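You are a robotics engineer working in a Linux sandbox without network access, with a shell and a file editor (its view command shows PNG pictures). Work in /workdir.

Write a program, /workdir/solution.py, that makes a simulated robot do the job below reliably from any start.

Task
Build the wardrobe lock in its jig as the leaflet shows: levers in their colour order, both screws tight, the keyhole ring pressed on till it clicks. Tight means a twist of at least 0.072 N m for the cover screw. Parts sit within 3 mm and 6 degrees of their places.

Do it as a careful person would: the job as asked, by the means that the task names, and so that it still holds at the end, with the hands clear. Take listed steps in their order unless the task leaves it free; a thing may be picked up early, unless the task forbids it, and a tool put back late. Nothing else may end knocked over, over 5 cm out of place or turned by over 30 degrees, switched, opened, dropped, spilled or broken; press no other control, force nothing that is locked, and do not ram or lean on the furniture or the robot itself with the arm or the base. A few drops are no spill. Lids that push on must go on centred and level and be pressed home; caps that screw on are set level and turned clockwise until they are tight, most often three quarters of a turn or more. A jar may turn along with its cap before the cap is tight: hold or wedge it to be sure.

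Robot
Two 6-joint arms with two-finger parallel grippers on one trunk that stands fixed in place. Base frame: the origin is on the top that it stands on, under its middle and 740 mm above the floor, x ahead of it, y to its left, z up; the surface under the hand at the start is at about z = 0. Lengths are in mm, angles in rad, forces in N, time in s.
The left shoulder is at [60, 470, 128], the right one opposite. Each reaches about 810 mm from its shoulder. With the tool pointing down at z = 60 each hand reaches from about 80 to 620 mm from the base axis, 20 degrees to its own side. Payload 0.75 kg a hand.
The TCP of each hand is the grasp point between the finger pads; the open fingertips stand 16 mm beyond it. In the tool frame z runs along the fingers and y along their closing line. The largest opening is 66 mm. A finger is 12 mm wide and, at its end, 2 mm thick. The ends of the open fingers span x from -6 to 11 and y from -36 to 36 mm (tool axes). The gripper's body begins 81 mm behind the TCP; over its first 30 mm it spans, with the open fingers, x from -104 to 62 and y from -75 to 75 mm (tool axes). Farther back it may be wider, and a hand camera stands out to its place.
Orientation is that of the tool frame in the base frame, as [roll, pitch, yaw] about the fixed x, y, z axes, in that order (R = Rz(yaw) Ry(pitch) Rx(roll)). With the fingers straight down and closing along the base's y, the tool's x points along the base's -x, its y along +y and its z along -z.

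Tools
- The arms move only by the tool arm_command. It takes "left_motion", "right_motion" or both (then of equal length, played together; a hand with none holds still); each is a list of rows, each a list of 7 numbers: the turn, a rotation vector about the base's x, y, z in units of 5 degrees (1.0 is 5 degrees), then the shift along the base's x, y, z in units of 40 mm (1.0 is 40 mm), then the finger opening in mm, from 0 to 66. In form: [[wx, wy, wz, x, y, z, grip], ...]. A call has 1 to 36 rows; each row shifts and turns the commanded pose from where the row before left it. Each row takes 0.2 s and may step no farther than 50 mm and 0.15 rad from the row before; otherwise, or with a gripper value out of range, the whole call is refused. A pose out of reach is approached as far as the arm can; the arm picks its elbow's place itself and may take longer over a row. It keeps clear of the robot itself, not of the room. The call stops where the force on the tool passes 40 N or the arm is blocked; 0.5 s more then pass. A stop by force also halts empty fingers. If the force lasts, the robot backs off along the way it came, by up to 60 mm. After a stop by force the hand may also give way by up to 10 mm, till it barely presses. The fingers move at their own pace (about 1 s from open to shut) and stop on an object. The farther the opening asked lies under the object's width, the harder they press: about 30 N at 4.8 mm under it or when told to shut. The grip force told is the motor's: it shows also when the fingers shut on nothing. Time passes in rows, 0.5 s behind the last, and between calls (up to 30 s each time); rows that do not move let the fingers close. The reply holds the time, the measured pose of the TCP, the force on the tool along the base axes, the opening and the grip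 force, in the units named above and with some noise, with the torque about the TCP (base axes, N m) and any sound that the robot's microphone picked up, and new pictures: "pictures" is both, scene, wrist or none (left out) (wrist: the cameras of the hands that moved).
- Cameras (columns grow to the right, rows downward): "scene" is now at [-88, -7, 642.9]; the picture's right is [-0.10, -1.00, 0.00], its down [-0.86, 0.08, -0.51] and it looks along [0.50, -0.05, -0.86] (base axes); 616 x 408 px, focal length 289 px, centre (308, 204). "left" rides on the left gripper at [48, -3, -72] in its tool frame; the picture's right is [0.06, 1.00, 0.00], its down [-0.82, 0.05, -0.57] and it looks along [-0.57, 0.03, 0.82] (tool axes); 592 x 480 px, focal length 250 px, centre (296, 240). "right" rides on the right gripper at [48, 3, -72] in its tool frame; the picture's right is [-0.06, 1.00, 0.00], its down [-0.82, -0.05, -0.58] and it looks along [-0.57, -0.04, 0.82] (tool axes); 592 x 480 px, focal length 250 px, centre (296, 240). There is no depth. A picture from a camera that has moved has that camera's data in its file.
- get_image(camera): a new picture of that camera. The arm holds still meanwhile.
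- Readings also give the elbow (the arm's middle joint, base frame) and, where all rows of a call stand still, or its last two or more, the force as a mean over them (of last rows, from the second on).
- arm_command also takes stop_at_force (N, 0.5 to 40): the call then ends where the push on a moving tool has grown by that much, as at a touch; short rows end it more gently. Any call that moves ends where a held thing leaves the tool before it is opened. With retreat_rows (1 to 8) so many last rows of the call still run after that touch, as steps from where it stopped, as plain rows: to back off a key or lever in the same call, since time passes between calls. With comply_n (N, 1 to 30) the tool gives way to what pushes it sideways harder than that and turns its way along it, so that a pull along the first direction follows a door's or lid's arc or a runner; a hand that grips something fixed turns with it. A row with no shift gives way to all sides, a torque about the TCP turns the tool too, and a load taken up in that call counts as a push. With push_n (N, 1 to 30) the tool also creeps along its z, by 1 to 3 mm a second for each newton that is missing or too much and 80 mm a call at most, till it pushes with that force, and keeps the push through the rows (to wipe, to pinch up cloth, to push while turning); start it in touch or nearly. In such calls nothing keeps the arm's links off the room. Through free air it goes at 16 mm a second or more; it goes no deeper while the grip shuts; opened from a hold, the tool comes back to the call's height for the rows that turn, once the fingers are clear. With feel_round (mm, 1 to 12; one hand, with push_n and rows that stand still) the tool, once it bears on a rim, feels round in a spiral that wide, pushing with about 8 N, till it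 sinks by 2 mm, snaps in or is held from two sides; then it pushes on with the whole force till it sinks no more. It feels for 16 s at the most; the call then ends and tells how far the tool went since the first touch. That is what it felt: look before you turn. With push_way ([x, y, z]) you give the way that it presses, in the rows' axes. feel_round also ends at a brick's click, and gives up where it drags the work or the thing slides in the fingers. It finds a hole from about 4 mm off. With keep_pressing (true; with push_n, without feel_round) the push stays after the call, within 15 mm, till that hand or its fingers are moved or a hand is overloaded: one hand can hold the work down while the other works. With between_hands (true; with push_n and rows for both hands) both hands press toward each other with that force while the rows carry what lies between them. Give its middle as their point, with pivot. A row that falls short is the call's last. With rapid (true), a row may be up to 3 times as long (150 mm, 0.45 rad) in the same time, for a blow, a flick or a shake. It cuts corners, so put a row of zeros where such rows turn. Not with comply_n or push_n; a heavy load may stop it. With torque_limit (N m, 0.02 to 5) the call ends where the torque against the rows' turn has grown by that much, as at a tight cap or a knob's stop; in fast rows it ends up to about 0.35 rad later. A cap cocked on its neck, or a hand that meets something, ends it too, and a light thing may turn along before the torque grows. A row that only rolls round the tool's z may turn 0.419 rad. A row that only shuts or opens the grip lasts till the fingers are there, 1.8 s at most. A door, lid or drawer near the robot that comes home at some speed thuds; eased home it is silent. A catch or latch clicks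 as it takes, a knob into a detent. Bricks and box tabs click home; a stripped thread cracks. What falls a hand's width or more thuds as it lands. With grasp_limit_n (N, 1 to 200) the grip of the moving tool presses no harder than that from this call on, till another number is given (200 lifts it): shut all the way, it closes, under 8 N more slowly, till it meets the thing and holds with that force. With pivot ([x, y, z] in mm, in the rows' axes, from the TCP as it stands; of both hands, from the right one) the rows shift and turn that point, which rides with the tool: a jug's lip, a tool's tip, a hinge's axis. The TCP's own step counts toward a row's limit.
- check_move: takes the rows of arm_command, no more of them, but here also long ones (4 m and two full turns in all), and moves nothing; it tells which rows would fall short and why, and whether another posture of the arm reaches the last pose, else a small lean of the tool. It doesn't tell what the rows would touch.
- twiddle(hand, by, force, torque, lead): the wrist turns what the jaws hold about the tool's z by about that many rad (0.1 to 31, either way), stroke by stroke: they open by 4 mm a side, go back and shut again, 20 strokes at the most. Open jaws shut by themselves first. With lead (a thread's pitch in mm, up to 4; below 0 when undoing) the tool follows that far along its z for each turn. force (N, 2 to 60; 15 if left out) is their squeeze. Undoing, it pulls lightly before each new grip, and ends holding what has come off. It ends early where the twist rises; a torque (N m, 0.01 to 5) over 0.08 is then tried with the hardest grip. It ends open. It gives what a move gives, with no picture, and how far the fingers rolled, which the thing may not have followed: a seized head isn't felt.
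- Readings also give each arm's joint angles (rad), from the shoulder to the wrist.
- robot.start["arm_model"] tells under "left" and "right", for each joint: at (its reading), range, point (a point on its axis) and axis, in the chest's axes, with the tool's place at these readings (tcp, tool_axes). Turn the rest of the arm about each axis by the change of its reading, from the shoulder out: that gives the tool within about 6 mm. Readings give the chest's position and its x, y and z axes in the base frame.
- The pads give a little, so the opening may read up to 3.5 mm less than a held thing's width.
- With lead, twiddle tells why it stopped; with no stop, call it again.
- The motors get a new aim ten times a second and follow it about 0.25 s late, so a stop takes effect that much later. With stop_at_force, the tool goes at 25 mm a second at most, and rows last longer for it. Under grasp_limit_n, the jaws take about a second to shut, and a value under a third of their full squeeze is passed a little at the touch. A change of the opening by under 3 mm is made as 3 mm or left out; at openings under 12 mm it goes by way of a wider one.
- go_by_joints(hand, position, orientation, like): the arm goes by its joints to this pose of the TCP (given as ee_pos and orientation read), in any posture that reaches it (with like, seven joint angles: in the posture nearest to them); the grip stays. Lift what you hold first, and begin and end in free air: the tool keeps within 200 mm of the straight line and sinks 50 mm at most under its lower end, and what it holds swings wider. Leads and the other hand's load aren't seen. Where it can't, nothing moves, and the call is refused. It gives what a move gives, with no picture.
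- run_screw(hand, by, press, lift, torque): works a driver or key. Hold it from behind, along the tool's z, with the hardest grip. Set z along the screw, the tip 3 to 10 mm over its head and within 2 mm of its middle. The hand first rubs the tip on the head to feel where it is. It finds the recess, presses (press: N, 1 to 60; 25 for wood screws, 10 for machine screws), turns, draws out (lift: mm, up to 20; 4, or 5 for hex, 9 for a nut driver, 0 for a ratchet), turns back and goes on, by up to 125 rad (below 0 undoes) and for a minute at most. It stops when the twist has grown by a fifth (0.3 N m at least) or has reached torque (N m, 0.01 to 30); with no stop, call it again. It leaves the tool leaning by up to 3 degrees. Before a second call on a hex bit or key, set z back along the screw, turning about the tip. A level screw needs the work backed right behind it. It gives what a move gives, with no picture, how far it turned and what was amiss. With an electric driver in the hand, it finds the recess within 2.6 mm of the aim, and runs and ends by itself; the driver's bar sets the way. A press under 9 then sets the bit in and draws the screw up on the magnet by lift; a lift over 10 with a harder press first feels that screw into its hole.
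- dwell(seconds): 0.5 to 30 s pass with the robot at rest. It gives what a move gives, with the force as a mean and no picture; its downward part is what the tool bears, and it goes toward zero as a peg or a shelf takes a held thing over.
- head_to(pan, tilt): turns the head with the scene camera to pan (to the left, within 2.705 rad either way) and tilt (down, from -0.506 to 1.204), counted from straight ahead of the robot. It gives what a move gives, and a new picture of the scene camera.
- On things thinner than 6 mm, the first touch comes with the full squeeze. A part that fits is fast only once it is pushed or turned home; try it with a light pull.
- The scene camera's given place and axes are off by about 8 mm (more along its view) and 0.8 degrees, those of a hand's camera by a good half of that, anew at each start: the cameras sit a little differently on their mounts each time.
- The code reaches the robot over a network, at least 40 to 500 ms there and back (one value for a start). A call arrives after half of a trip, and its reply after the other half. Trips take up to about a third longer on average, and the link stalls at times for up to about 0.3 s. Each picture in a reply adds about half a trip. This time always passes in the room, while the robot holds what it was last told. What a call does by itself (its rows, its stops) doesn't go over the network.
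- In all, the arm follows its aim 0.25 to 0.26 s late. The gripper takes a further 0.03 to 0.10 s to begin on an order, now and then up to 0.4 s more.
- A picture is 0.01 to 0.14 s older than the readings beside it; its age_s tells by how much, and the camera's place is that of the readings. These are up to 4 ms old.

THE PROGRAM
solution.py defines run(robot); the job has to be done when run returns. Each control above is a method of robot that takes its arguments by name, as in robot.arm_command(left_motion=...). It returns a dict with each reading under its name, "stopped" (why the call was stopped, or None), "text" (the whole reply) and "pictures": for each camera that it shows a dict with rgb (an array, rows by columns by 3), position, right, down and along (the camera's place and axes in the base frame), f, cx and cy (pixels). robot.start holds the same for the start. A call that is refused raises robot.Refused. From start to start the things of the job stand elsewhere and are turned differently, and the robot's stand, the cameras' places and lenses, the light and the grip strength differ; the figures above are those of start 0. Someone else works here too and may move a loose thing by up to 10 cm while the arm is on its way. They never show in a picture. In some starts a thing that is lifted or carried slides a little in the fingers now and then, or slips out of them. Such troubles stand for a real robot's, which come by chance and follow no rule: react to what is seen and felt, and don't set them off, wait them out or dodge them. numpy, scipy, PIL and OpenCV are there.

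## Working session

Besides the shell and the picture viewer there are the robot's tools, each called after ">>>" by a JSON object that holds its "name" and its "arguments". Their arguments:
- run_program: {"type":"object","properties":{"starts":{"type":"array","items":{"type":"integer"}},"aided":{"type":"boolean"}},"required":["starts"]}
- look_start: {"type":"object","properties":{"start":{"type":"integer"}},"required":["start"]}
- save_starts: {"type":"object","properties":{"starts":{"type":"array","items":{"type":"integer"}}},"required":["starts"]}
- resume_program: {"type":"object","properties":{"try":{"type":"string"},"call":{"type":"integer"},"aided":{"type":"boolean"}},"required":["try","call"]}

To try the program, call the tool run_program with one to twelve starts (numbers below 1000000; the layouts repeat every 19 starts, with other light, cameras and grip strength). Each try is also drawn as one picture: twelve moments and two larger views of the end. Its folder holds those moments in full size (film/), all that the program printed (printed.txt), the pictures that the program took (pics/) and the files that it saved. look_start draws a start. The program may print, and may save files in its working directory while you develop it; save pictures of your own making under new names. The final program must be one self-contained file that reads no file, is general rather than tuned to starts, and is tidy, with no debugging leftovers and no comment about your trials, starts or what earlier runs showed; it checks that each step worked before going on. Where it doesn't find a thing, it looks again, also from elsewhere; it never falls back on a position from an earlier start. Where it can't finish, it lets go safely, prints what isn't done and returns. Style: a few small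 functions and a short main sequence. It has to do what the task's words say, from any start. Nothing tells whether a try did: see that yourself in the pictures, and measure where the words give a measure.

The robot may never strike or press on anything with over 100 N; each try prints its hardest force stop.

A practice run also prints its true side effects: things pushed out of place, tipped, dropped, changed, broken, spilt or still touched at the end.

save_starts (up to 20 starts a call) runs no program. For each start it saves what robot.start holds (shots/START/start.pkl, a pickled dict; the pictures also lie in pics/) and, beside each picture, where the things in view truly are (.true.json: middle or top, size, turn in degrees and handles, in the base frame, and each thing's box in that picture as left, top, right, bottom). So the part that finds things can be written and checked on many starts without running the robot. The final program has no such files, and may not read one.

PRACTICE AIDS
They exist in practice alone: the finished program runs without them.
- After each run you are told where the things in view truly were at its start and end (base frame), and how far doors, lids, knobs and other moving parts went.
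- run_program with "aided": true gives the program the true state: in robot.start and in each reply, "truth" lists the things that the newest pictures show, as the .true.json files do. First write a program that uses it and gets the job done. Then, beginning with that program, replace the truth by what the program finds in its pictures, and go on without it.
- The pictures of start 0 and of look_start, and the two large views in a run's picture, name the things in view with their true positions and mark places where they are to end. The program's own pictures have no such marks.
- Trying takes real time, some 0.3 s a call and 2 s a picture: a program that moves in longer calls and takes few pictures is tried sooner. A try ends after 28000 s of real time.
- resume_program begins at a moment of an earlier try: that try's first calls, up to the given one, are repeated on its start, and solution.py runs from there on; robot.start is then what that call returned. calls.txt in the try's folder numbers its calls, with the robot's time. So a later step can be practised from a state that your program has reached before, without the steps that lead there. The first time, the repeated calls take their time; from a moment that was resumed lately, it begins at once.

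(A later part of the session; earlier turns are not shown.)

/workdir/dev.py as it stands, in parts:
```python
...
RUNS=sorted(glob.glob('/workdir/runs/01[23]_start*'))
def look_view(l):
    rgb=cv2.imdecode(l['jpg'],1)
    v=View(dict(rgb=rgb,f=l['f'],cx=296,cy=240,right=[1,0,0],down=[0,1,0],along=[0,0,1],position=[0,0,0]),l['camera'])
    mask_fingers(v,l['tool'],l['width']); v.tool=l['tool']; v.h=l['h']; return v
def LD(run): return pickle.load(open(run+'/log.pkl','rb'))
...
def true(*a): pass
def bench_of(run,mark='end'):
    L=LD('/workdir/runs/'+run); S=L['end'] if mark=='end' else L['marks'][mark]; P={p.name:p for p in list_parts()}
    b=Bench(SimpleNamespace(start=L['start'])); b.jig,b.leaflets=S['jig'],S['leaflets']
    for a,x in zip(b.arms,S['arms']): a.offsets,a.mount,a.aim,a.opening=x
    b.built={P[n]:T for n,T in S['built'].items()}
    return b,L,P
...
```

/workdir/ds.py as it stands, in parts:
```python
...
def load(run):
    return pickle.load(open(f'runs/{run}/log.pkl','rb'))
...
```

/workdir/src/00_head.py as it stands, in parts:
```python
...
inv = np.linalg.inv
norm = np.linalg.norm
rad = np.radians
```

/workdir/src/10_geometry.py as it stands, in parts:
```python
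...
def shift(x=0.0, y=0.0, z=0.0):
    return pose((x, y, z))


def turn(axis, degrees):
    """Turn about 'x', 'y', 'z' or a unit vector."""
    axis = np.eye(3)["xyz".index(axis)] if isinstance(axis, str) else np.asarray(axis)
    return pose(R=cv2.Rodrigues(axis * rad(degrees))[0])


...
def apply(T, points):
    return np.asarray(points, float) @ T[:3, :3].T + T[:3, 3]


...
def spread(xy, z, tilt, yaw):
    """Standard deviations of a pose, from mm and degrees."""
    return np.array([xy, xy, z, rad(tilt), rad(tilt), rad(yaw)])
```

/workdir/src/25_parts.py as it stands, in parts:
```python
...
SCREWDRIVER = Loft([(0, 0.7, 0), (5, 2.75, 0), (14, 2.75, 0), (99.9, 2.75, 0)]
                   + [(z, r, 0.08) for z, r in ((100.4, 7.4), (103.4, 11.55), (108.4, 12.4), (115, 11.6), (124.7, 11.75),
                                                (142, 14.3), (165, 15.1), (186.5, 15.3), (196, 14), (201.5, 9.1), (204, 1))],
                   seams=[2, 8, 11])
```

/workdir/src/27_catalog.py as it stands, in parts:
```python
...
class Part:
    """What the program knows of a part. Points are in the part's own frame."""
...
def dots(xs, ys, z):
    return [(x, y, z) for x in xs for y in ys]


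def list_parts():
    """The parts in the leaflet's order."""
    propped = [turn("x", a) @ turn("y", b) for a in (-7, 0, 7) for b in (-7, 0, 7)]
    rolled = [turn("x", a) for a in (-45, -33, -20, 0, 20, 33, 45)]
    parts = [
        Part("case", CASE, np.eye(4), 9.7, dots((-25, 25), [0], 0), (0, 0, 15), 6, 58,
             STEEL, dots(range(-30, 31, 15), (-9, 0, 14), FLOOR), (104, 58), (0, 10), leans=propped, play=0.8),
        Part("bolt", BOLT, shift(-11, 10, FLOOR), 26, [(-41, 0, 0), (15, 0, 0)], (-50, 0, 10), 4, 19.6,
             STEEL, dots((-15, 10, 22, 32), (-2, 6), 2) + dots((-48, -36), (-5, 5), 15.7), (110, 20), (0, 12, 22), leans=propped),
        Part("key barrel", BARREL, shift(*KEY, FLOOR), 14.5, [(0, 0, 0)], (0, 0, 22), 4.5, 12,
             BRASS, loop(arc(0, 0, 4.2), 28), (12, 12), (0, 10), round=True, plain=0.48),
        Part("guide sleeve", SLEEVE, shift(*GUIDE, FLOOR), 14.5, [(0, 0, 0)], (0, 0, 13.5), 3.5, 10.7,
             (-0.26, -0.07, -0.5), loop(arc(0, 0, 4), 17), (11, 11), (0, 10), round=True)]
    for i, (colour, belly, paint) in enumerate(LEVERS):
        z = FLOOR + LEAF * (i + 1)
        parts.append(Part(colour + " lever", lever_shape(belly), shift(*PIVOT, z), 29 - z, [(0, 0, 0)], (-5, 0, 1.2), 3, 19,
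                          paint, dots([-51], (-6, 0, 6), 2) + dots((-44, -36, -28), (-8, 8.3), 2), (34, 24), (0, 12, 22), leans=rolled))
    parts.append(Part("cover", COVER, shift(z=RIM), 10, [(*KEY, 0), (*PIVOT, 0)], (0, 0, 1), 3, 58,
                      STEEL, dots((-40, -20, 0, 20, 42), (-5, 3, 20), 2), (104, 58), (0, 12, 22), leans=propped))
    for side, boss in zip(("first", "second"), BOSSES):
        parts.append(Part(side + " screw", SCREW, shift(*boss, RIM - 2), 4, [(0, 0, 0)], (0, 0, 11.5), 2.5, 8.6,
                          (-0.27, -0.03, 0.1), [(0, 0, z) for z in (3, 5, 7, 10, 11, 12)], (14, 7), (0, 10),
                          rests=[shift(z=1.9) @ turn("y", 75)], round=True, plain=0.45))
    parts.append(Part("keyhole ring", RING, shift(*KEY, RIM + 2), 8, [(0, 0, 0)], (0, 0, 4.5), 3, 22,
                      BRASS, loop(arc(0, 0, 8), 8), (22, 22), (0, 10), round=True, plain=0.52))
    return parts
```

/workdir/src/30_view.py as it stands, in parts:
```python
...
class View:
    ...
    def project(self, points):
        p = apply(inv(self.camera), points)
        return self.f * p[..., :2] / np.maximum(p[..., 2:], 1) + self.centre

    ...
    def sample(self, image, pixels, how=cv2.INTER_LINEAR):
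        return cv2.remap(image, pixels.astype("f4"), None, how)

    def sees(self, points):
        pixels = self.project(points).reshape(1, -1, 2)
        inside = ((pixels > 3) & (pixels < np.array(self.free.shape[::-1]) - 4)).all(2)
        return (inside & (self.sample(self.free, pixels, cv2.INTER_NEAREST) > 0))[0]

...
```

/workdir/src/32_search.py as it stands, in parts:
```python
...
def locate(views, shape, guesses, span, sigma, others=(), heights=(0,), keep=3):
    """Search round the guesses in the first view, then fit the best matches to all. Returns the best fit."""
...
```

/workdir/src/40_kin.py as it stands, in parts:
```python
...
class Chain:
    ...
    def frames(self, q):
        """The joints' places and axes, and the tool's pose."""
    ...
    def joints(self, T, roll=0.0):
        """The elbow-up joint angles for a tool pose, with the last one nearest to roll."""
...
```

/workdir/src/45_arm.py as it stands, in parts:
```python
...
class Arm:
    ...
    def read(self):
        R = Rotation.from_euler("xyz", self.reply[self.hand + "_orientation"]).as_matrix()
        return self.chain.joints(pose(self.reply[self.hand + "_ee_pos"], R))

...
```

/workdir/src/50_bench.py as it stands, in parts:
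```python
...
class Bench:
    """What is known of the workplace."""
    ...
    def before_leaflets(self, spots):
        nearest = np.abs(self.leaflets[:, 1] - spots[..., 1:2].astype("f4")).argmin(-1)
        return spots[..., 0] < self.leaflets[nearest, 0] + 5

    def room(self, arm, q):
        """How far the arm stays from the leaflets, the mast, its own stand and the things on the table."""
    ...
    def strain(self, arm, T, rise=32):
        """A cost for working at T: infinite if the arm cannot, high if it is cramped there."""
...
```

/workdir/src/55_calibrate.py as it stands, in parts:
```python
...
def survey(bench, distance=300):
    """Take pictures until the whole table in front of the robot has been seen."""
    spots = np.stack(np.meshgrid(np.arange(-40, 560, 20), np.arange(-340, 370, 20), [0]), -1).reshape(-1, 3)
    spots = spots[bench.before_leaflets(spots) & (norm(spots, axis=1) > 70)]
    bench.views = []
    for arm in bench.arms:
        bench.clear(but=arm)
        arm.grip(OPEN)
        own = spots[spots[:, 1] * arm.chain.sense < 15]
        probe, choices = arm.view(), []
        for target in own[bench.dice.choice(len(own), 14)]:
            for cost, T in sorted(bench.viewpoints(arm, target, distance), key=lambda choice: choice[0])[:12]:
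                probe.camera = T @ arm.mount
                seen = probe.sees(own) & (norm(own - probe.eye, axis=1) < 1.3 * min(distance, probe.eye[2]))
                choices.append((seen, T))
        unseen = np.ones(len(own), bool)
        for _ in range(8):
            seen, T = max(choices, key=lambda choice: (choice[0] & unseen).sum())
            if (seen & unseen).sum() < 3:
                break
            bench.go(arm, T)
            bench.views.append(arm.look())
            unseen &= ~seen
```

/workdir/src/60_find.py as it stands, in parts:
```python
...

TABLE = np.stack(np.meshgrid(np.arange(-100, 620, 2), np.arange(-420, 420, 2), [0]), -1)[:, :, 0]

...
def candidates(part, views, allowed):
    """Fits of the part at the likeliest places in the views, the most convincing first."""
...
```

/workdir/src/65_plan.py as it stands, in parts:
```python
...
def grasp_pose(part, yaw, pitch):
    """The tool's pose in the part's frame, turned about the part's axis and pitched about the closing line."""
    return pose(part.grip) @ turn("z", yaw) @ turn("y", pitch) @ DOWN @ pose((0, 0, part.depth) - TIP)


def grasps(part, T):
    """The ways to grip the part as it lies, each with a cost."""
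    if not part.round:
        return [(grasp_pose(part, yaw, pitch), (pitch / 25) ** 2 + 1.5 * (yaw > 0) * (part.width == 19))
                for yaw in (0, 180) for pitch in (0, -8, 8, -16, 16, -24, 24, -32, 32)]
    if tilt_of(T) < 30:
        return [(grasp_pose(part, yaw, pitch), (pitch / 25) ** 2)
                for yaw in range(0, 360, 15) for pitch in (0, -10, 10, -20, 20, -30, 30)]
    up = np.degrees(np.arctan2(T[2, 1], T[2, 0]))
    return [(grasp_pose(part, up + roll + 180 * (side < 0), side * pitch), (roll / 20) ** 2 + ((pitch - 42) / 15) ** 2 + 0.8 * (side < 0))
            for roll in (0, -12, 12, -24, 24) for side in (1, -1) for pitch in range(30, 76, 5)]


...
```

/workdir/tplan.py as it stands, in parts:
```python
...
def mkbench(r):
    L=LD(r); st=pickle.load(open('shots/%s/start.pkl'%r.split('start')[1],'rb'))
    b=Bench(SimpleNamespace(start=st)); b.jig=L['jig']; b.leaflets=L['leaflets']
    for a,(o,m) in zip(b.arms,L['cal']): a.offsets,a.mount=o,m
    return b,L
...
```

```bash
cd /workdir && for r in 023 026 027 035 036 037; do echo "=========== $r"; awk '/could not be seated/{f=1;next} /development hooks/{f=0} f' runs/${r}_start4/solution.py | grep -v '^$' | grep -v '^DRIVER\|^def driver\|^   *lines=\[loop(arc(0, 0, r)' | cut -c1-210; done
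```

```text
=========== 023
def run(robot):
    parts = list_parts()
    bench = restore(robot, '020_start4', 'taken', parts); LOG['bench'] = bench
    L = pickle.load(open('/workdir/runs/020_start4/log.pkl', 'rb')); held = L['held']
    part = parts[11]
    arm = bench.arms[1]
    tool = placing(bench, arm, part, inv(held))[1]
    seat = inv(bench.jig) @ tool @ held
    seat = part.seat @ turn("z", yaw_of(seat) * part.round)
    note('q', (arm.joints(tool) * 57.3), (arm.joints(tool) - arm.joints(raised(tool, 30))) * 1000, yaw_of(seat))
    bench.go(arm, raised(tool, part.entry + 12))
    held, goal = line_up(bench, arm, part, held, seat)
    def where(tag):
        note(tag, tw(inv(goal @ held) @ arm.tool @ held), arm.reply['left_contact_force'], (arm.aim - arm.read) * 1000, extra(arm.reply))
    where('lined'); checkpoint(bench, 'lined'); LOG['held'] = held; LOG['goal'] = goal
    arm.send(arm.rows(arm.joints(raised(goal, 2)), 4)); where('down2')
    arm.send(arm.rows(arm.joints(raised(goal, 0)), 2)); where('down0')
    arm.look(); note(screws())
    arm.send(arm.rest(2), push_n=5, push_way=[0, 0, -1], feel_round=2); arm.aim = arm.read; where('felt')
    arm.look(); note(screws())
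    for k in range(3):
        arm.send([[0, 0, -1, 0, 0, 0, 0]] * 4, push_n=4, push_way=[0, 0, -1], pivot=(apply(arm.tool @ held, (0, 0, 5)) - arm.tool[:3, 3]).tolist()); where('turned')
        arm.look(); note(screws())
    arm.aim = arm.read
    arm.grip(part.width + RELEASE); arm.look(); note(screws())
    arm.lift(30); robot.dwell(seconds=10); arm.look(); note(screws())
=========== 026
def run(robot):
    parts = list_parts()
    bench = restore(robot, '023_start4', 'lined', parts); LOG['bench'] = bench; CALLS[0] = 575
    arm = bench.arms[1]; arm.aim = arm.read; arm.opening = 18
    axis = bench.jig @ shift(*BOSSES[0], 0)
    s = arm.chain.sense
    def at(z, roll=-2.7 * s):
        q = arm.joints(axis @ shift(z=z + 16) @ DOWN); q[5] = roll
        return arm.tool_at(q)
    def where(tag): note(tag, apply(inv(axis) @ arm.tool, (0, 0, 16)), arm.width, arm.reply['left_grasp_force'], 'roll', arm.read[5] * 57.3, 'lag %.0f' % (1000 * (arm.read[5] - arm.aim[5])), arm.reply['left_wri
    def roll(by, **k):
        q = arm.aim.copy(); q[5] += by * s
        return arm.send(arm.rows(q), **k)
    view = arm.look()
    jig, lock = sight_lock(bench, view)
    axis = lock @ shift(*BOSSES[0], 0)
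    arm.settle(at(37), [(0, 0, 16)], 0.5)
    arm.lower(at(23.5))
    arm.rest_on_friction(); arm.grip(0); where('shut')
    for by in (1, 1, 1, .5, .3, .2, .2, .2, .2, .2, .2, .2, .2):
        roll(by, pictures='wrist'); where('roll')
    robot.dwell(seconds=5); arm.send(arm.rest(3), pictures='wrist'); where('dwelt')
    arm.grip(18); arm.send(arm.rest(3), pictures='wrist'); where('open')
    roll(-3); where('back'); roll(.5); where('free');  roll(.2); where('free')
    arm.grip(0); where('shut')
    for by in (.02, .02, .02, .04, .1, .2, .5):
        roll(by, pictures='wrist'); where('roll')
    for lim in (.02, .04, .06, .08):
        roll(-.03); ok = roll(.35, torque_limit=lim); where('limit %.2f %s' % (lim, ok))
    arm.look()
=========== 027
def run(robot):
    parts = list_parts()
    bench = restore(robot, '023_start4', 'lined', parts); LOG['bench'] = bench; CALLS[0] = 575
    arm = bench.arms[1]; arm.aim = arm.read; arm.opening = 18
    axis = bench.jig @ shift(*BOSSES[0], 0)
    s = arm.chain.sense
    def at(z, roll=-2.7 * s):
        q = arm.joints(axis @ shift(z=z + 16) @ DOWN); q[5] = roll
        return arm.tool_at(q)
    def case(): return [t['yaw'] for t in LOG['now'] if t['name'] in ('lock case', 'lock cover')].__repr__()
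    def where(tag): note(tag, apply(inv(axis) @ arm.tool, (0, 0, 16)), arm.width, 'roll %.0f' % (arm.read[5] * 57.3), 'lag %.0f' % (1000 * (arm.read[5] - arm.aim[5])), arm.reply['left_wrist_torque'][2], screws(
    def roll(by, step=0.135, **k):
        n = int(np.ceil(abs(by) / step)); z = arm.chain.tool(arm.aim)[:3, 2]
        arm.aim = arm.aim + [0, 0, 0, 0, 0, by * s]
        return arm.send([[*(z * by / n / rad(5)).tolist(), 0, 0, 0, arm.opening]] * n, **k)
    view = arm.look()
    jig, lock = sight_lock(bench, view)
    axis = lock @ shift(*BOSSES[0], 0)
    def regrip():
        arm.grip(18); arm.lift(20); bench.go(arm, at(40))
        arm.settle(at(37), [(0, 0, 16)], 0.5); arm.lower(at(23.3)); arm.grip(0); where('shut')
    regrip(); roll(5.4, pictures='wrist'); where('slow')
    for step in (0.135, 0.27, 0.41):
        regrip()
        for lim in (0.3, 0.2, 0.14, 0.1):
            ok = roll(1.23, step, torque_limit=lim, pictures='wrist'); where('step %.2f limit %.2f %s' % (step, lim, ok))
    regrip()
    for lim in (0.4, 0.3):
        try: ok = roll(2.4, 0.8, torque_limit=lim, pictures='wrist', rapid=True); where('rapid limit %.2f %s' % (lim, ok))
        except robot.Refused as e: note(str(e))
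    arm.grip(18); arm.lift(20); arm.look(); where('end')
=========== 035
def sight_driver(arm, held):
    view = arm.look(); about = arm.tool @ shift(0, 0, 6); T = arm.tool @ held
    gs = [about @ shift(x, 0, z) @ turn('y', a) @ inv(about) @ T for x in (-3, 0, 3) for z in (-3, 0, 3) for a in range(-15, 16, 3)]
    fit = locate([view], DRIVER, gs, 1.5, spread(1.5, 1.5, 3, 3), keep=5)
    held = inv(arm.tool) @ fit.T
    note('held', fit.score, fit.count, held[:3, 3], apply(held, (0, 0, 177)), driver())
    return held
def run(robot):
    parts = list_parts()
    bench = restore(robot, '033_start4', 'hang', parts); LOG['bench'] = bench; CALLS[0] = 670
    arm = bench.arms[0]; G = 177
    held = shift(0, 0, 6) @ turn('y', -81) @ shift(z=G) @ turn('y', 180)
    held = sight_driver(arm, held)
    tip = np.array([330, -271, 4.])
    def at(a, pitch, back=0, up=0):
        R = turn('z', 90) @ turn('y', pitch) @ DOWN
        p = tip + (0, -G * np.cos(rad(a)) - back, G * np.sin(rad(a)) + up)
        return pose(p) @ R @ shift(z=-6)
    T = at(54, 45, 12, 50); note(arm.joints(T), apply(T @ held, (0, 0, 0)))
    arm.send(arm.rows(arm.joints(T), 12) + arm.rest(2)); arm.look(); note(arm.tool[:3, 3], driver())
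    arm.settle(at(54, 45, 12, 2), [(0, 0, 6)], 2); arm.look(); note(arm.tool[:3, 3], driver())
    for a, p in ((54, 45), (62, 40), (70, 30), (78, 20), (86, 10), (90, 4), (91.5, 0)):
        arm.send(arm.rows(arm.joints(at(a, p, 0, 1)), 6) + arm.rest()); arm.look(); note(a, p, arm.width, (arm.tool - at(a, p))[:3, 3], driver())
    arm.lift(40)
    held = sight_driver(arm, shift(0, 0, 6) @ shift(z=G) @ turn('y', 180))
    checkpoint(bench, 'hang')
=========== 036
def yaw():
    y = {t['name']: t['yaw'] for t in LOG['now'] if t['centre'][2] > 20}
    return '%d' % (y.get('cover screw', 0) - y.get('lock case', -90) - 90)
def run(robot):
    parts = list_parts()
    bench = restore(robot, '035_start4', 'hang', parts); LOG['bench'] = bench; CALLS[0] = 691
    arm = bench.arms[0]
    arm.send(arm.rest(8), grasp_limit_n=200); view = arm.look(); note(arm.width, arm.reply['right_grasp_force'], driver())
    ray = arm.mount[:3, :3] @ np.r_[(np.array([301, 121.5]) - view.centre) / view.f, 1]
    tip = arm.mount[:3, 3] + ray * (183 - arm.mount[2, 3]) / ray[2]; note('tip', tip)
    head = apply(bench.jig, (*BOSSES[0], 27.3))
    def at(z, lean=5.0, roll=0.6):
        out = unit((head - arm.chain.shoulder) * (1, 1, 0))
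        T = turn(np.cross(out, (0, 0, 1)), lean) @ DOWN
        T[:3, 3] = head + (0, 0, z) - T[:3, :3] @ tip
        for _ in range(3):
            q = arm.joints(T); q[5] = roll; T = arm.tool_at(q); T[:3, 3] = head + (0, 0, z) - T[:3, :3] @ tip
        return T
    note(arm.joints(at(0)), arm.joints(at(20)), arm.chain.crank, at(0)[:3, 2])
    arm.lift(30); arm.send(arm.rows(arm.joints(at(25, 8)), 15))
    arm.settle(at(7), [tip], 0.6, rise=14)
    for k in range(2):
        view = arm.look(); jig, lock = sight_lock(bench, view); head = apply(lock, (*BOSSES[0], 27.3)); note('head', head, apply(arm.tool, tip), driver(), screws())
        arm.settle(at(6), [tip], 0.5, rise=14)
    arm.look(); note(apply(arm.tool, tip) - head, driver())
    checkpoint(bench, 'over'); LOG['tip'], LOG['head'] = tip, head
=========== 037
def yaw():
    y = {t['name']: t['yaw'] for t in LOG['now'] if t['centre'][2] > 20}
    return '%d' % (y.get('cover screw', 0) - y.get('lock case', -90) - 90)
def run(robot):
    parts = list_parts()
    bench = restore(robot, '036_start4', 'over', parts); LOG['bench'] = bench; CALLS[0] = 718
    L = pickle.load(open('/workdir/runs/036_start4/log.pkl', 'rb')); tip, head = L['tip'], L['head']
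    arm = bench.arms[0]; s = arm.chain.sense
    def say(tag): arm.look(); note(tag, yaw(), apply(arm.tool, tip) - head, 'q6 %.1f lag %.0f' % (np.degrees(arm.read[5]), 1000 * (arm.aim - arm.read)[5]), arm.reply['right_contact_force'], str(arm.reply['right
    for tq in (0.06, 0.1, 0.15, 0.2):
        arm.use('run_screw', by=2.0, press=8, lift=4, torque=tq); say('run %g' % tq); note(driver())
```

```bash
cd /workdir && cat tplan.py; cat tscrew.py; export OMP_NUM_THREADS=1 OPENBLAS_NUM_THREADS=1; time python tplan.py 2>&1 | cut -c1-200 | tail -25; ls shots | tr '\n' ' '
```

```text
from gt import *
cv2.setNumThreads(1)
GT=pickle.load(open('gt.pkl','rb'))
def kind(p): return p.name.split()[0] if 'lever' in p.name else p.name.split()[-1]
def mkbench(r):
    L=LD(r); st=pickle.load(open('shots/%s/start.pkl'%r.split('start')[1],'rb'))
    b=Bench(SimpleNamespace(start=st)); b.jig=L['jig']; b.leaflets=L['leaflets']
    for a,(o,m) in zip(b.arms,L['cal']): a.offsets,a.mount=o,m
    return b,L
def one(r):
    b,L=mkbench(r); out=[]; t=time.time(); used=[]
    for p in list_parts():
        g=[g for g in GT[r] if g['kind']==kind(p) and g['i'] not in used][0]; used.append(g['i'])
        P=plans(b,p,g['T'])
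        if not P: out.append(kind(p)[:4]+' NONE')
        else:
            c,a,G=P[0]; c2,tool=placing(b,a,p,G)
            out.append('%s %s%.0f/%.1f'%(kind(p)[:4],a.hand[0],np.degrees(np.arcsin(G[2,0])),c)+('' if tool is None else '^%.0f'%clash(tool,p,b.solids(),RELEASE)))
        b.built[p]=p.seat
    return r[-7:]+' '+' '.join(out)+' %.0fs'%(time.time()-t)
if __name__=='__main__':
  with Pool(2) as p: print('\n'.join(p.map(one,RUNS)))
from dev import *
from multiprocessing import Pool
GT=pickle.load(open('gt.pkl','rb')); P={p.name:p for p in list_parts()}
KIND={'screw':'first screw','ring':'keyhole ring','barrel':'key barrel','sleeve':'guide sleeve'}
def one(run):
    L=LD(run); views=[look_view(l) for l in L['looks'][L['ncal']:L['nsurvey']]]
    b=Bench.__new__(Bench); b.jig,b.leaflets=L['jig'],L['leaflets']; out=''
    for kind in sys.argv[1:]:
        part=P[KIND.get(kind,kind if kind in P else kind+' lever')]
        on_jig=(np.abs(apply(inv(b.jig),TABLE))[...,:2]<(91,53)).all(2)
        allowed=b.before_leaflets(TABLE)&(norm(TABLE,axis=2)>55)&~on_jig
        for g in GT[run]:
            if kind=='screw' and g['kind'] not in('screw','ring'):
                sh=P[KIND.get(g['kind'],g['kind'] if g['kind'] in P else g['kind']+' lever')].shape; q=apply(inv(g['T']),TABLE+(0,0,g['T'][2,3]))[...,:2]
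                allowed&=~((q>sh.points.min(0)[:2]-12)&(q<sh.points.max(0)[:2]+12)).all(2)
        true=[apply(g['T'],part.middle) for g in GT[run] if g['kind']==kind]
        t0=time.process_time(); s=''
        tag=lambda p:'AB'[np.argmin([norm((p-t)[:2]) for t in true])] if min(norm((p-t)[:2]) for t in true)<10+part.size[0]/10 else '-'
        spots=sorted(((*spot,view) for view in views for spot in painted_spots(view,part,allowed)),key=lambda s:-s[0])
        s=''.join(tag(x[1]) for x in spots[:40])
        c=list(candidates(part,views,allowed))
        out+='%s %s %-40s %s %.0fs\n'%(run[-7:],kind,s,' '.join('%s%.0f/%.0f'%(tag(apply(f.T,part.middle)),100*f.belief,100*f.score) for f in c[:9]),time.process_time()-t0)
    return out
if __name__=='__main__':
    with Pool(2) as p: print(''.join(p.map(one,RUNS)))
start11 case r-0/0.1^0 bolt r-16/1.9^4 barr l-0/0.0^0 slee l10/1.5^3 red l-0/3.2^10 whit l-0/2.4^8 blue l-0/1.7^6 purp l-0/1.0^3 gree l-0/0.9^2 blac l-0/0.6^2 cove r-0/0.7^2 scre l60/11.9 scre r40/2.2
start17 case r-0/0.1^0 bolt r-0/0.0^0 barr r-0/0.0^0 slee r-20/1.8^2 red l-32/6.5^14 whit r-0/2.8^8 blue r24/4.7^9 purp r-8/2.9^4 gree r24/2.7^4 blac r-0/2.1^2 cove r-0/0.7^2 scre r40/2.5^0 scre r40/1
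_start0 case r-0/0.1^0 bolt r-0/0.0^0 barr r-0/0.0^0 slee r-0/1.1^2 red l-24/5.1^13 whit r16/3.9^10 blue l-24/3.6^9 purp l-24/2.9^6 gree l-24/2.2^4 blac r24/2.0^2 cove r-0/0.7^2 scre r40/5.4^0 scre r4
_start1 case r8/1.1^0 bolt r-8/0.2^0 barr r-0/0.1^0 slee l-0/0.6^2 red l-0/3.2^10 whit l-0/2.4^8 blue l8/2.2^7 purp l-0/1.0^3 gree l8/1.5^2 blac l-0/0.6^2 cove r-0/0.6^2 scre l40/2.5^0 scre l-55/4.2^0
start10 case l-0/0.2^0 bolt r-16/1.9^4 barr l-20/0.9^0 slee l10/1.4^3 red l-0/3.2^10 whit l-0/2.4^8 blue l-0/3.7^6 purp l-0/1.0^3 gree l-0/0.6^2 blac l-0/0.6^2 cove r-0/0.7^2 scre l40/2.2^0 scre l-50/
start12 case r-32/3.1^0 bolt r-0/0.0^0 barr r-0/0.0^0 slee r-0/1.0^2 red l-24/5.2^13 whit r16/3.9^10 blue l-24/3.7^9 purp l-24/3.0^6 gree l-24/2.3^4 blac r-16/2.6^2 cove r-0/0.7^2 scre l40/2.2^0 scre 
start13 case r-0/0.0^0 bolt r-8/0.3^0 barr l10/0.2^0 slee l-0/0.8^2 red l-0/3.2^10 whit l-0/2.4^8 blue l-0/2.4^6 purp l-0/1.0^3 gree l8/1.7^2 blac l-0/0.6^2 cove r-0/0.7^2 scre l40/5.0^0 scre r60/14.0
start14 case r-0/0.2^0 bolt r-8/0.2^0 barr l-0/0.0^0 slee l-0/1.0^2 red l-0/3.2^10 whit l-0/2.4^8 blue l8/2.3^7 purp l-0/1.0^3 gree l8/1.9^2 blac l-0/0.6^2 cove r-0/0.6^2 scre r45/7.7^0 scre l40/2.6^0
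start15 case r-8/0.2^0 bolt r-8/0.7^0 barr l-0/0.0^0 slee l-0/0.6^2 red l-0/3.2^10 whit l-0/2.4^8 blue l-0/1.7^6 purp l-0/1.0^3 gree l8/0.8^2 blac l-0/0.6^2 cove r-0/0.6^2 scre l40/2.1^0 scre l-60/7.7
_start2 case r-0/0.1^0 bolt r-0/0.0^0 barr r10/0.6^0 slee r-0/0.6^2 red l-16/4.3^12 whit r8/3.4^9 blue l-16/2.9^7 purp l-16/2.1^5 gree l-16/1.7^3 blac l-16/1.5^3 cove r-0/0.6^2 scre r40/6.5^0 scre r40
_start3 case r8/0.5^0 bolt r-0/0.0^0 barr l-0/0.0^0 slee l-0/0.6^2 red l-8/3.6^11 whit l-8/2.8^9 blue l-8/2.1^7 purp l-8/1.4^4 gree l-8/1.4^2 blac l-8/0.9^2 cove r-0/0.6^2 scre r40/2.0^0 scre l40/2.0^
_start4 case r-0/0.1^0 bolt r-8/0.2^0 barr r-0/0.0^0 slee l10/1.0^3 red l-0/3.2^10 whit l-0/2.4^8 blue l8/2.3^7 purp l-0/1.0^3 gree l8/1.5^2 blac l-0/0.6^2 cove r-0/0.7^2 scre r40/2.7^0 scre l40/2.1^0
_start6 case r-0/0.1^0 bolt r-0/0.0^0 barr r10/0.3^0 slee r10/1.9^3 red l-8/3.6^11 whit l-8/2.8^9 blue l-8/2.1^7 purp l-8/1.4^4 gree l-0/1.3^2 blac l-8/0.9^2 cove r-0/0.6^2 scre r75/14.8 scre l45/3.2^
_start8 case r-0/1.0^0 bolt r-0/0.0^0 barr r10/0.5^0 slee r-20/2.3^2 red l-32/6.4^14 whit r16/3.9^10 blue r24/4.9^9 purp r8/1.9^4 gree r24/2.7^4 blac r8/1.1^2 cove r-0/0.7^2 scre r40/2.2^0 scre r40/1.
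0 1 10 11 12 13 14 15 16 17 18 2 3 4 5 6 7 8 9 
real	0m17.009s
user	0m29.899s
sys	0m0.306s
```

```bash
cd /workdir && cat fit_driver.py | head -30; cat > t.py <<'E'
from dev import *
b,L,P=bench_of('023_start4')
arm=b.arms[1]
q=rad([79.7,48.2,57.5,-14.7,112.2,-30.7])
pl,ax,T=arm.chain.frames(q)
for F,d in (([1.4,-8.4,2.1],[-0.9,-1.9,3.9,3.5,-2.4,1.2]),([-2,8.5,2],[-0.9,8.9,-3.6,-0.3,2.1,-0.1]),([-1,7.5,3.5],[0.9,9.8,-3.9,-0.8,-1.2,1.2])):
    tau=(np.cross(T[:3,3]-pl,F)*ax).sum(1)/1000
    print(tau, -tau/np.array(d)*1000)
E
python t.py
```

```text
from dev import *
from scipy.spatial import cKDTree
def make(p):
    S=[(0,0.7,0),(p['z1'],p['rs'],0),(p['z2'],p['rs'],0),(p['zc']-.5,p['rs'],0),(p['zc'],p['r4'],p['b1']),(p['zc']+3,p['r5'],p['b1']),(p['zc']+8,p['r6'],p['b1']),(115,p['r7'],p['b1']),(p['z8'],p['r8'],p['b2']),(142,p['r9'],p['b3']),(165,p['r10'],p['b3']),(p['z11'],p['r11'],p['b3']),(p['z14']-8,p['r12'],p['b3']),(p['z14']-2.5,p['r13'],p['b3']),(p['z14'],1,0)]
    return Loft(S,[2,8,11],p['oval'])
p=dict(z1=5,rs=2.8,z2=14,r4=8,r5=11.8,r6=12.9,r7=12.1,z8=125.7,r8=12.2,r9=15.2,r10=15.6,z11=186.5,r11=15.7,r12=14,r13=9,z14=204,zc=100.5,oval=.6,b1=.06,b2=.08,b3=.1)
sh=make(p); obs=[]
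D=shift(336,-294,6)@turn('z',2.3)@shift(103.3)@turn('y',-87)
L=LD('runs/032_start4')
for i in (10,11,12,13):
    v=look_view(L['looks'][i]); f=locate([v],sh,[D],8,[1,4,4,rad(3),rad(1),rad(3)]); obs.append([v,f.T]); print(f.score)
for run,ids,a0 in (('033',[10,11],None),('035',[10,12,13,14,15,16,17,18,19,20],[81,84,86,75,56,37,17,6,0,0]),('036',[10,12],[0,0])):
    L=LD('runs/%s_start4'%run)
        v=look_view(L['looks'][i])
        if a0 is None: f=locate([v],sh,[D],8,[1,4,4,rad(3),rad(1),rad(3)])
        else:
            gs=[v.tool@shift(x,0,6+z)@turn('y',a-a0[k])@shift(z=177)@turn('y',180) for x in (-9,-6,-3,0) for z in (-6,-3,0,3) for a in (-6,-3,0,3,6)]
            f=locate([v],sh,gs,1.5,spread(1.5,1.5,3,3),keep=5)
        h=inv(v.tool)@f.T; print(run,i,'%.2f'%f.score,f.count,h[:3,3],apply(h,(0,0,177))); obs.append([v,f.T])
D0=fit_edges([o[0] for o in obs[:4]],sh,D,spread(3,3,2,2),reaches=(4,3,3,2,2,2)).T; D0=shift(0,-1,0)@D
free=list(p); p0=dict(p); sg=np.array([.03 if k[0]=='b' else .05 if k in('z14',) else 1 if k[0]=='z' else .7 for k in free])
for reach in (3,2,1.5,1,1,.8,.7,.7):
    sh=make(p); H=np.diag(1/sg**2); g=np.array([p0[k]-p[k] for k in free])/sg**2; sc=[]
    dS=[(make({**p,k:p[k]+1e-4}).skin-sh.skin).reshape(-1,3)/1e-4 for k in free]; tree=cKDTree(sh.skin.reshape(-1,3))
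    for o in obs:
        f=max([fit_edges([o[0]],sh,o[1]@shift(0,0,150)@shift(x,0,z)@turn('y',a)@shift(0,0,-150),spread(10,10,5,5),reaches=(2*reach,2*reach,reach,reach)) if not any(o is q for q in obs[:6]) else fit_edges([o[0]],sh,D0@shift(a/2,x/3,z),[.3,3,1,rad(2),rad(.2),rad(3)],reaches=(2,1.5,reach,reach)) for x,z,a in ((0,0,0),(3,0,0),(-3,0,0),(0,4,0),(0,-4,0),(0,0,3),(0,0,-3))],key=lambda f:f.merit); T=o[1]=f.T; sc.append(f.score)
        P,t=visible_edges(o[0],sh,T); off,st,J=edge_terms(o[0],P,t,T,reach); idx=tree.query(P)[1]
        K=np.array([(d[idx]*J[:,:3]).sum(1) for d in dS]).T; w=st/(1+(off/(.6*reach))**2)**2
        A=J.T*w@J+np.diag(1/(np.array([.3,3,1,rad(2),rad(.2),rad(3)]) if any(o is q for q in obs[:6]) else spread(10,10,5,5))**2); B=J.T*w@K
[ 0.45 -1.56 -2.34 -0.18 -1.09  0.  ] [ 503.78 -823.5   599.02   51.66 -455.45   -0.  ]
[-0.22 -0.19  1.7   0.1   1.63 -0.  ] [-240.3    21.    471.28  335.17 -776.23   -0.  ]
[-0.51 -0.92  1.17 -0.13  1.61 -0.  ] [ 565.29   94.25  301.07 -157.59 1342.59    0.  ]
```

```bash
cd /workdir && cat > t.py <<'E'
from dev import *
import json
ims=[]
def dtruth(n):
    for f in glob.glob('shots/%s/pics/*.true.json'%n):
        J=json.load(open(f)); J=J if isinstance(J,list) else J.get('things',J)
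        for t in J:
            if 'driver' in t['name']: return t
for n in range(19):
    t=dtruth(n)
    if t is None: print(n,None); continue
    c=np.array(t['centre'][:2]); a=rad(t['yaw']); u=np.array([np.cos(a),np.sin(a)])
    print(n,t['centre'],t['yaw'],[int(norm(c-u*(z-102)-(60,-470))) for z in (149,140,130,112)])
for run in RUNS:
    n=run.split('start')[1]; t=dtruth(n); L=LD(run)
    if t is None: continue
    D=shift(*t['centre'][:2],6)@turn('z',t['yaw'])@shift(103.3)@turn('y',-87)
    out=[]
    for l in L['looks'][L['ncal']:L['nsurvey']]:
        v=look_view(l); p=apply(D,[(11,y,z) for y in(-5,0,5) for z in (107,113,119)])
        if v.sees(p).all():
            f=locate([v],SCREWDRIVER,[D],14,spread(4,4,3,3)); p=apply(f.T,[(11,y,z) for y in(-5,0,5) for z in (107,113,119)])
            out.append('%.0f %.2f %s'%(norm(v.eye-p[0]),f.score,np.median(v.sample(v.contrast,v.project(p[None]))[0],0)))
    print(n,*out[:3])
E
python t.py
```

```text
0 [287.0, -436.0, 15.0] -20.0 [189, 196, 205, 220]
1 [195.0, -336.0, 15.0] 6.0 [156, 162, 169, 182]
2 [322.0, -453.0, 15.0] 20.0 [217, 226, 235, 252]
3 [378.0, -397.0, 15.0] 26.0 [280, 289, 299, 316]
4 [336.0, -294.0, 15.0] 3.0 [287, 294, 303, 318]
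5 [226.0, -372.0, 15.0] 6.0 [151, 158, 167, 183]
6 [233.0, -387.0, 15.0] -8.0 [154, 161, 169, 183]
7 [353.0, -401.0, 15.0] 30.0 [256, 264, 274, 291]
8 [312.0, -512.0, 15.0] 32.0 [222, 228, 235, 248]
9 [436.0, -352.0, 15.0] -2.0 [350, 358, 367, 384]
10 [468.0, -328.0, 15.0] -6.0 [389, 397, 406, 422]
11 [251.0, -364.0, 15.0] 7.0 [175, 183, 192, 209]
12 [303.0, -406.0, 15.0] 2.0 [205, 214, 224, 241]
13 [177.0, -329.0, 15.0] -14.0 [168, 170, 172, 179]
14 [157.0, -326.0, 15.0] -9.0 [159, 161, 163, 169]
15 [334.0, -354.0, 15.0] -5.0 [256, 264, 273, 288]
16 [337.0, -426.0, 15.0] -6.0 [235, 243, 253, 270]
17 [284.0, -487.0, 15.0] 32.0 [188, 195, 202, 216]
18 [254.0, -358.0, 15.0] 23.0 [177, 186, 196, 214]
11 358 0.69 [0.32 0.07 0.23]
17
0 396 0.75 [0.25 0.01 0.22]
1 322 0.70 [0.14 0.04 0.36]
10 338 0.59 [ 0.22 -0.01  0.23] 557 0.60 [ 0.33 -0.05  0.32] 343 0.68 [ 0.25 -0.07  0.39]
12 453 0.70 [ 0.3  -0.02  0.3 ]
13 327 0.81 [0.26 0.01 0.3 ] 378 0.80 [0.33 0.02 0.28] 645 0.69 [0.32 0.   0.26]
14 324 0.62 [0.13 0.03 0.35] 351 0.70 [ 0.25 -0.    0.28] 428 0.70 [0.3  0.   0.43]
15 366 0.71 [0.26 0.02 0.37] 375 0.75 [0.3  0.06 0.29]
2 451 0.73 [0.27 0.02 0.37]
3 376 0.74 [ 0.22 -0.01  0.2 ] 396 0.66 [ 0.27 -0.01  0.36] 692 0.76 [ 0.31 -0.03  0.31]
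4 320 0.77 [ 0.37 -0.02  0.4 ] 318 0.74 [ 0.22 -0.04  0.37] 350 0.75 [0.31 0.01 0.3 ]
6 324 0.75 [0.18 0.02 0.24] 354 0.69 [0.19 0.02 0.23] 702 0.67 [0.24 0.02 0.16]
8 414 0.78 [ 0.24 -0.01  0.34]
```

```bash
cd /workdir && cat > t.py <<'E'
from dev import *
L=LD('runs/039_start4'); out=L['out']
import re,collections
b=Bench(SimpleNamespace(start=L['start'])); arm=b.arms[0]
print(collections.Counter(re.sub(r'[-\d.]+','#',o[6])[:110] for o in out).most_common(4))
for flip in (0,180):
  for pitch in (-24,-16,-8,0,8):
    s=sorted((np.hypot(o[0]-60,o[1]+470),np.degrees(np.arctan2(o[1]+470,o[0]-60))-o[2],'meet' in o[6] or 'short' in o[6] and 'no row' not in o[6],b.room(arm,o[5])) for o in out if o[3]==pitch and o[4]==flip)
    print(flip,pitch,' '.join('%s%.0f/%.0f/%.0f'%('X' if c else '',r,a,m) for r,a,c,m in s if 140<r<192))
E
python t.py
```

```text
[('every row is in reach', 187), ("right hand would fall short: row #, #, # (row #: the arm would meet the robot's body; short by # mm and # rad;", 44), ("right hand would fall short: row # (row #: the arm would meet the robot's body; short by # mm and # rad; no cl", 29), ("right hand would fall short: row #, # (row #: the arm would meet the robot's body; short by # mm and # rad; no", 29)]
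0 -24 143/8/16 X144/-43/14 X145/51/11 148/-17/21 X155/72/4 X158/86/-9 158/-32/30 159/42/29 X161/103/-23 162/37/30 164/15/30 165/36/30 167/-23/30 168/53/30 169/29/30 172/52/30 173/-29/30 182/-9/30 182/38/30 184/-24/30 184/-0/30 191/25/30
0 -16 X143/32/6 143/16/3 X143/59/-1 X145/58/2 145/-2/5 147/5/7 149/21/10 153/-1/13 X154/55/12 157/14/17 X158/47/22 163/8/23 X164/69/7 166/27/29 X167/92/-10 169/66/15 173/-54/31 179/76/14 179/64/26 181/-55/39 183/63/32 184/-2/43 187/4/47 189/35/47 189/82/18 190/-5/47 190/19/47
0 -8 X142/81/-32 X144/36/-2 X146/30/-2 X146/55/-6 X151/89/-27 152/10/-1 155/-11/2 158/19/6 159/9/6 161/-15/9 165/-20/14 X167/69/0 167/-27/18 169/43/26 169/31/22 170/-2/17 171/24/22 172/-17/20 172/-41/29 174/8/21 174/69/7 175/31/27 176/-3/22 178/53/26 181/12/28 187/77/14 189/101/7 190/8/37 192/38/47
0 0 X141/77/-36 X148/46/-8 148/13/-16 X153/43/-1 X154/75/-23 X156/75/-22 X156/83/-23 X158/30/1 159/-5/-7 160/2/-6 X160/89/-21 X162/59/-6 163/-14/-1 X167/83/-13 167/13/2 X167/72/-9 170/-29/11 X173/61/3 173/14/9 175/-22/14 177/36/22 180/22/19 183/21/21 185/-28/26 185/70/10 188/-25/28
0 8 X141/60/-37 X143/-23/-28 X143/68/-38 X144/70/-37 X150/30/-16 X151/17/-23 X154/14/-21 X156/-25/-13 X157/39/-8 157/-12/-18 X158/-24/-11 X159/55/-17 X160/81/-22 X161/-18/-12 162/-7/-14 168/-10/-8 170/95/-6 173/2/-4 X174/57/-4 174/-2/-3 X174/-42/7 175/106/5 180/83/-1 180/-1/3 183/62/3 184/-18/11 185/41/19 186/88/6 186/59/8 189/6/12
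180 -24 142/31/-11 X146/87/-21 157/60/17 170/-47/24 172/49/27 190/28/33
180 -16 150/-38/-12 151/34/-14 X152/-53/3 153/29/-15 166/53/16 179/48/24 183/57/35
180 -8 X140/-44/-22 X145/-44/-18 X146/-42/-19 X153/39/-16 X165/50/7 177/50/19 186/56/30 186/26/2
180 0 X143/-23/-52 X144/63/-26 X148/-33/-35 X156/74/-21 X167/59/-0 X169/-44/-1 181/53/18 181/39/3 182/69/7
180 8 X144/73/-38 X152/90/-27 X160/75/-22 X164/18/-50 X171/73/-11 171/101/-3 X173/16/-45 177/-29/-23 188/91/9 189/56/12 189/39/2
```

```bash
cd /workdir && grep -n -i "stiff\|kp" *.py | grep -v "^solution" | head; head -c 1500 runs/023_start4/calls.txt; echo; tail -n 12 runs/023_start4/calls.txt | cut -c1-200; for r in 005_start0 006_start10 008_start3 009_start3 010_start3 011_start11; do python - <<E
import pickle
try:
  L=pickle.load(open('runs/$r/log.pkl','rb'))
  print('$r',type(L),len(L), list(L.keys()) if isinstance(L,dict) else (list(L[0].keys()) if isinstance(L[0],dict) else L[0]))
except Exception as e: print(e)
E
done 2>&1 | cut -c1-400
```

```text
hooks.py:21:def checkpoint(bench, name):
1 3.6 s arm_command
2 5.8 s arm_command
3 7.3 s head_to
4 13.7 s arm_command
5 14.0 s get_image
6 24.3 s arm_command
7 27.1 s arm_command
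8 27.4 s get_image
9 36.0 s arm_command
10 37.8 s arm_command
11 38.1 s get_image
12 46.1 s arm_command
13 46.4 s get_image
14 55.0 s arm_command
15 58.0 s arm_command
16 58.3 s get_image
17 67.0 s arm_command
18 68.4 s arm_command
19 68.7 s get_image
20 74.2 s arm_command
21 80.6 s arm_command
22 80.9 s get_image
23 91.5 s arm_command
24 93.1 s arm_command
25 93.3 s get_image
26 102.5 s arm_command
27 107.1 s arm_command
28 107.4 s get_image
29 116.3 s arm_command
30 120.9 s arm_command
31 121.2 s get_image
32 130.2 s arm_command
33 132.2 s arm_command
34 132.5 s get_image
35 138.7 s arm_command
36 139.0 s get_image
37 143.8 s arm_command
38 145.0 s arm_command
39 150.3 s arm_command
40 150.6 s get_image
41 155.3 s arm_command
42 155.6 s get_image
43 162.6 s arm_command
44 162.9 s get_image
45 168.7 s arm_command
46 169.0 s get_image
47 175.4 s arm_command
48 175.7 s get_image
49 182.1 s arm_command
50 183.3 s arm_command
51 188.6 s arm_command
52 188.9 s get_image
53 194.7 s arm_command
54 195.0 s get_image
55 201.2 s arm_command
56 201.5 s get_image
57 207.1 s arm_command
58 207.3 s get_image
59 213.8 s arm_command
60 214.1 s get_image
61 223.0 s arm_command
62 228.8 s arm_command
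63 229.2 s get_image
64 234.0 s arm_command
65 234.2 s get_image
66 243.8 s arm_command
67 247.6 s arm_command
68 247.9 s get_image
69 250.9 s arm_command
70 2
480 1256.1 s get_image
481 1257.9 s arm_command
482 1258.1 s get_image
483 1259.9 s arm_command
484 1260.2 s get_image
485 1261.4 s arm_command
486 1261.7 s get_image
487 1263.2 s arm_command
488 1263.5 s get_image
489 1265.5 s arm_command
490 1276.3 s dwell
491 1276.6 s get_image
005_start0 <class 'list'> 50 ['stopped', 'text', 'time_s', 'left_ee_pos', 'left_orientation', 'left_contact_force', 'left_wrist_torque', 'left_width', 'left_grasp_force', 'left_joint angles', 'left_elbow', 'right_ee_pos', 'right_orientation', 'right_contact_force', 'right_wrist_torque', 'right_width', 'right_grasp_force', 'right_joint angles', 'right_elbow', "right joints allow a turn about the to
[Errno 2] No such file or directory: 'runs/006_start10/log.pkl'
008_start3 <class 'list'> 405 ['h', 'tag', 'q', 'qc', 't', 'F']
[Errno 2] No such file or directory: 'runs/009_start3/log.pkl'
010_start3 <class 'list'> 60 ['var', 'E', 'D', 'r', 'bias']
011_start11 <class 'dict'> 5 ['looks', 'truth', 'notes', 'last', 'now']
```

```bash
cd /workdir && cat > t.py <<'E'
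from dev import *
L=LD('runs/008_start3'); st=LD('runs/039_start4')['start']
print(L[5])
b=Bench(SimpleNamespace(start=st))
A=[];y=[]
for r in L:
    arm=b.arms[r['h']=='left']; q=np.array(r['q']); qc=np.array(r['qc'])
    pl,ax,T=arm.chain.frames(q)
    J=np.r_[np.cross(ax,T[:3,3]-pl).T/1000,ax.T]
    M=-inv(J.T)[:3]
    A.append(np.c_[M*(qc-q),M[:,[1,2,4]]]); y.append(r['F'])
A=np.vstack(A); y=np.concatenate(y)
k=np.linalg.lstsq(A,y,rcond=None)[0]; print(k, (A@k-y).reshape(-1,3).std(0), y.reshape(-1,3).std(0))
E
python t.py
```

```text
{'h': 'right', 'tag': 'wrist', 'q': array([1.13, 0.36, 1.59, 0.32, 1.29, 1.25]), 'qc': array([1.13, 0.36, 1.58, 0.32, 1.29, 1.24]), 't': 25.3, 'F': [-0.8, -3.8, 1.1], 'n': 2, 'back': array([0, 0, 0, 1, 1, 1])}
[ 30.16  53.34  58.62   2.83 -72.42 -22.93   1.66   0.39   0.04] [4.25 4.95 2.41] [4.82 5.94 2.59]
```

```bash
cd /workdir && cp -r src src_ctx5 && python - <<'E'
import re
def sub(f,a,b,n=1):
    s=open(f).read(); assert a in s,(f,a); open(f,'w').write(s.replace(a,b,n))
sub('src/27_catalog.py','''    return parts
''','''    return parts


DRIVER = Part("screwdriver", SCREWDRIVER, shift(53, 12, 6) @ turn("z", 180) @ turn("y", -52), 10, [(0, 0, 0)], (0, 0, 149), 3, 31.3,
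              (-0.36, -0.1, -0.6), dots([13], (-6, 0, 6), 135) + dots([14], (-6, 0, 6), 176), (62, 32), (0,),
              rests=[shift(z=6) @ turn("y", -87)], plain=0.55)
''')
sub('src/60_find.py','np.arange(-420, 420, 2)','np.arange(-600, 420, 2)')
sub('src/55_calibrate.py','np.arange(-340, 370, 20)','np.arange(-500, 370, 20)')
sub('src/55_calibrate.py','(norm(spots, axis=1) > 70)]','(norm(spots, axis=1) > 70) & (norm(spots - bench.arms[0].chain.shoulder, axis=1) > 190)]')
sub('src/65_plan.py','''    if not part.round:
        return [(grasp''','''    if part is DRIVER:
        return [(grasp_pose(part, roll, pitch), (roll / 15) ** 2 + ((pitch - 80) / 25) ** 2)
                for roll in (0, -12, 12, -24, 24) for pitch in range(71, 120, 8)]
    if not part.round:
        return [(grasp''')
E
cat > sub.py <<'E'
def sub(f,a,b,n=1):
    f='/workdir/'+f
    s=open(f).read(); assert a in s,(f,a); open(f,'w').write(s.replace(a,b,n))
E
cat > t.py <<'E'
from tplan import *
import json
def dtruth(n):
    for f in glob.glob('shots/%s/pics/*.true.json'%n):
        J=json.load(open(f)); J=J if isinstance(J,list) else J.get('things',J)
        for t in J:
            if 'driver' in t['name']: return t
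def one(run):
    n=run.split('start')[1]; t=dtruth(n); b,L=mkbench(run)
    D=shift(*t['centre'][:2],6)@turn('z',t['yaw'])@shift(103.3)@turn('y',-87)
    views=[look_view(l) for l in L['looks'][L['ncal']:L['nsurvey']]]
    allowed=b.before_leaflets(TABLE)&(norm(TABLE,axis=2)>55); t0=time.time()
    c=[f for f,_ in zip(candidates(DRIVER,views,allowed),range(3))]
    s=n+' '+' '.join('%.0f/%.0f:%.0f'%(100*f.belief,100*f.score,norm((f.T-D)[:3,3])) for f in c)+' %.0fs '%(time.time()-t0)
    arm=b.arms[0]
    G=sorted([(c+b.strain(arm,D@g,55),i) for i,(g,c) in enumerate(grasps(DRIVER,D))])
    for c,i in G[:2]:
        g=grasps(DRIVER,D)[i][0]
        s+=' | %.1f roll %d pitch %d room %.0f ledge %.1f'%(c,(0,-12,12,-24,24)[i//7],71+8*(i%7),b.room(arm,arm.joints(D@g)),b.strain(arm,b.jig@DRIVER.seat@g,42))
    return s+' q87 %s'%arm.joints(b.jig@DRIVER.seat@grasp_pose(DRIVER,0,87))
if __name__=='__main__':
  with Pool(2) as p: print('\n'.join(p.map(one,RUNS)))
E
export OMP_NUM_THREADS=1 OPENBLAS_NUM_THREADS=1; python t.py
```

```text
11 69/69:7 69/69:7 70/70:7 6s  | 1.9 roll 0 pitch 103 room 43 ledge inf | 2.0 roll 0 pitch 111 room 34 ledge inf q87 [ 1.08  0.61  1.17 -0.36  1.89 -0.59]
17 47/54:731 35/35:420 38/38:412 6s  | 1.8 roll 0 pitch 103 room 51 ledge 0.0 | 1.9 roll -12 pitch 95 room 59 ledge 0.0 q87 [ 0.95  0.1   1.95 -0.29  1.6  -0.54]
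0 75/75:7 31/31:155 37/42:318 6s  | 1.6 roll 0 pitch 103 room 51 ledge 0.0 | 1.8 roll 12 pitch 103 room 49 ledge 0.0 q87 [ 0.95  0.32  1.63 -0.39  1.68 -0.6 ]
1 63/71:15 47/47:537 44/48:414 7s  | 2.7 roll 12 pitch 103 room 30 ledge inf | 2.8 roll 0 pitch 111 room 29 ledge inf q87 [ 1.26  0.45  1.43 -0.21  1.8  -0.26]
10 34/34:625 34/34:747 34/34:998 7s  | 0.0 roll 0 pitch 79 room 58 ledge 0.0 | 0.1 roll 0 pitch 87 room 65 ledge 0.0 q87 [ 1.05  0.59  1.19 -0.29  1.87 -0.58]
12 80/80:10 80/80:10 54/54:933 8s  | 1.2 roll 0 pitch 103 room 51 ledge 0.0 | 1.3 roll 0 pitch 95 room 59 ledge 0.0 q87 [ 0.94  0.31  1.65 -0.34  1.66 -0.53]
13 81/81:11 81/81:12 41/47:163 7s  | 3.0 roll 12 pitch 103 room 26 ledge inf | 3.1 roll 12 pitch 111 room 30 ledge inf q87 [ 1.21  0.47  1.39 -0.24  1.93 -0.4 ]
14 70/70:7 60/64:11 43/49:595 7s  | 3.7 roll 24 pitch 79 room 26 ledge 0.0 | 3.7 roll 24 pitch 87 room 26 ledge 0.0 q87 [ 1.24  0.45  1.43 -0.18  1.83 -0.28]
15 75/75:2 69/69:5 49/49:718 7s  | 0.4 roll 0 pitch 95 room 66 ledge inf | 0.6 roll 0 pitch 87 room 65 ledge 0.0 q87 [ 1.14  0.52  1.31 -0.26  1.88 -0.42]
2 38/41:535 39/40:543 38/38:442 7s  | 1.0 roll 0 pitch 103 room 51 ledge 0.0 | 1.1 roll 0 pitch 95 room 66 ledge 0.0 q87 [ 1.05  0.24  1.76 -0.33  1.68 -0.47]
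3 66/66:3 40/40:547 37/37:733 8s  | 0.2 roll 0 pitch 87 room 65 ledge 0.0 | 0.4 roll 0 pitch 95 room 66 ledge 0.0 q87 [ 1.08  0.36  1.56 -0.24  1.77 -0.4 ]
4 40/46:510 27/29:816 33/38:551 8s  | 0.1 roll 0 pitch 87 room 65 ledge 0.0 | 0.4 roll 0 pitch 95 room 66 ledge inf q87 [ 1.23  0.45  1.42 -0.2   1.86 -0.35]
6 74/74:13 69/69:12 37/37:423 8s  | 2.8 roll 0 pitch 111 room 30 ledge inf | 2.8 roll 12 pitch 103 room 31 ledge 0.0 q87 [ 1.13  0.36  1.58 -0.31  1.7  -0.43]
8 31/33:796 38/38:507 42/42:779 8s  | 1.2 roll -12 pitch 95 room 64 ledge 0.0 | 1.2 roll 0 pitch 95 room 66 ledge 0.0 q87 [ 0.93  0.13  1.91 -0.34  1.67 -0.52]
```

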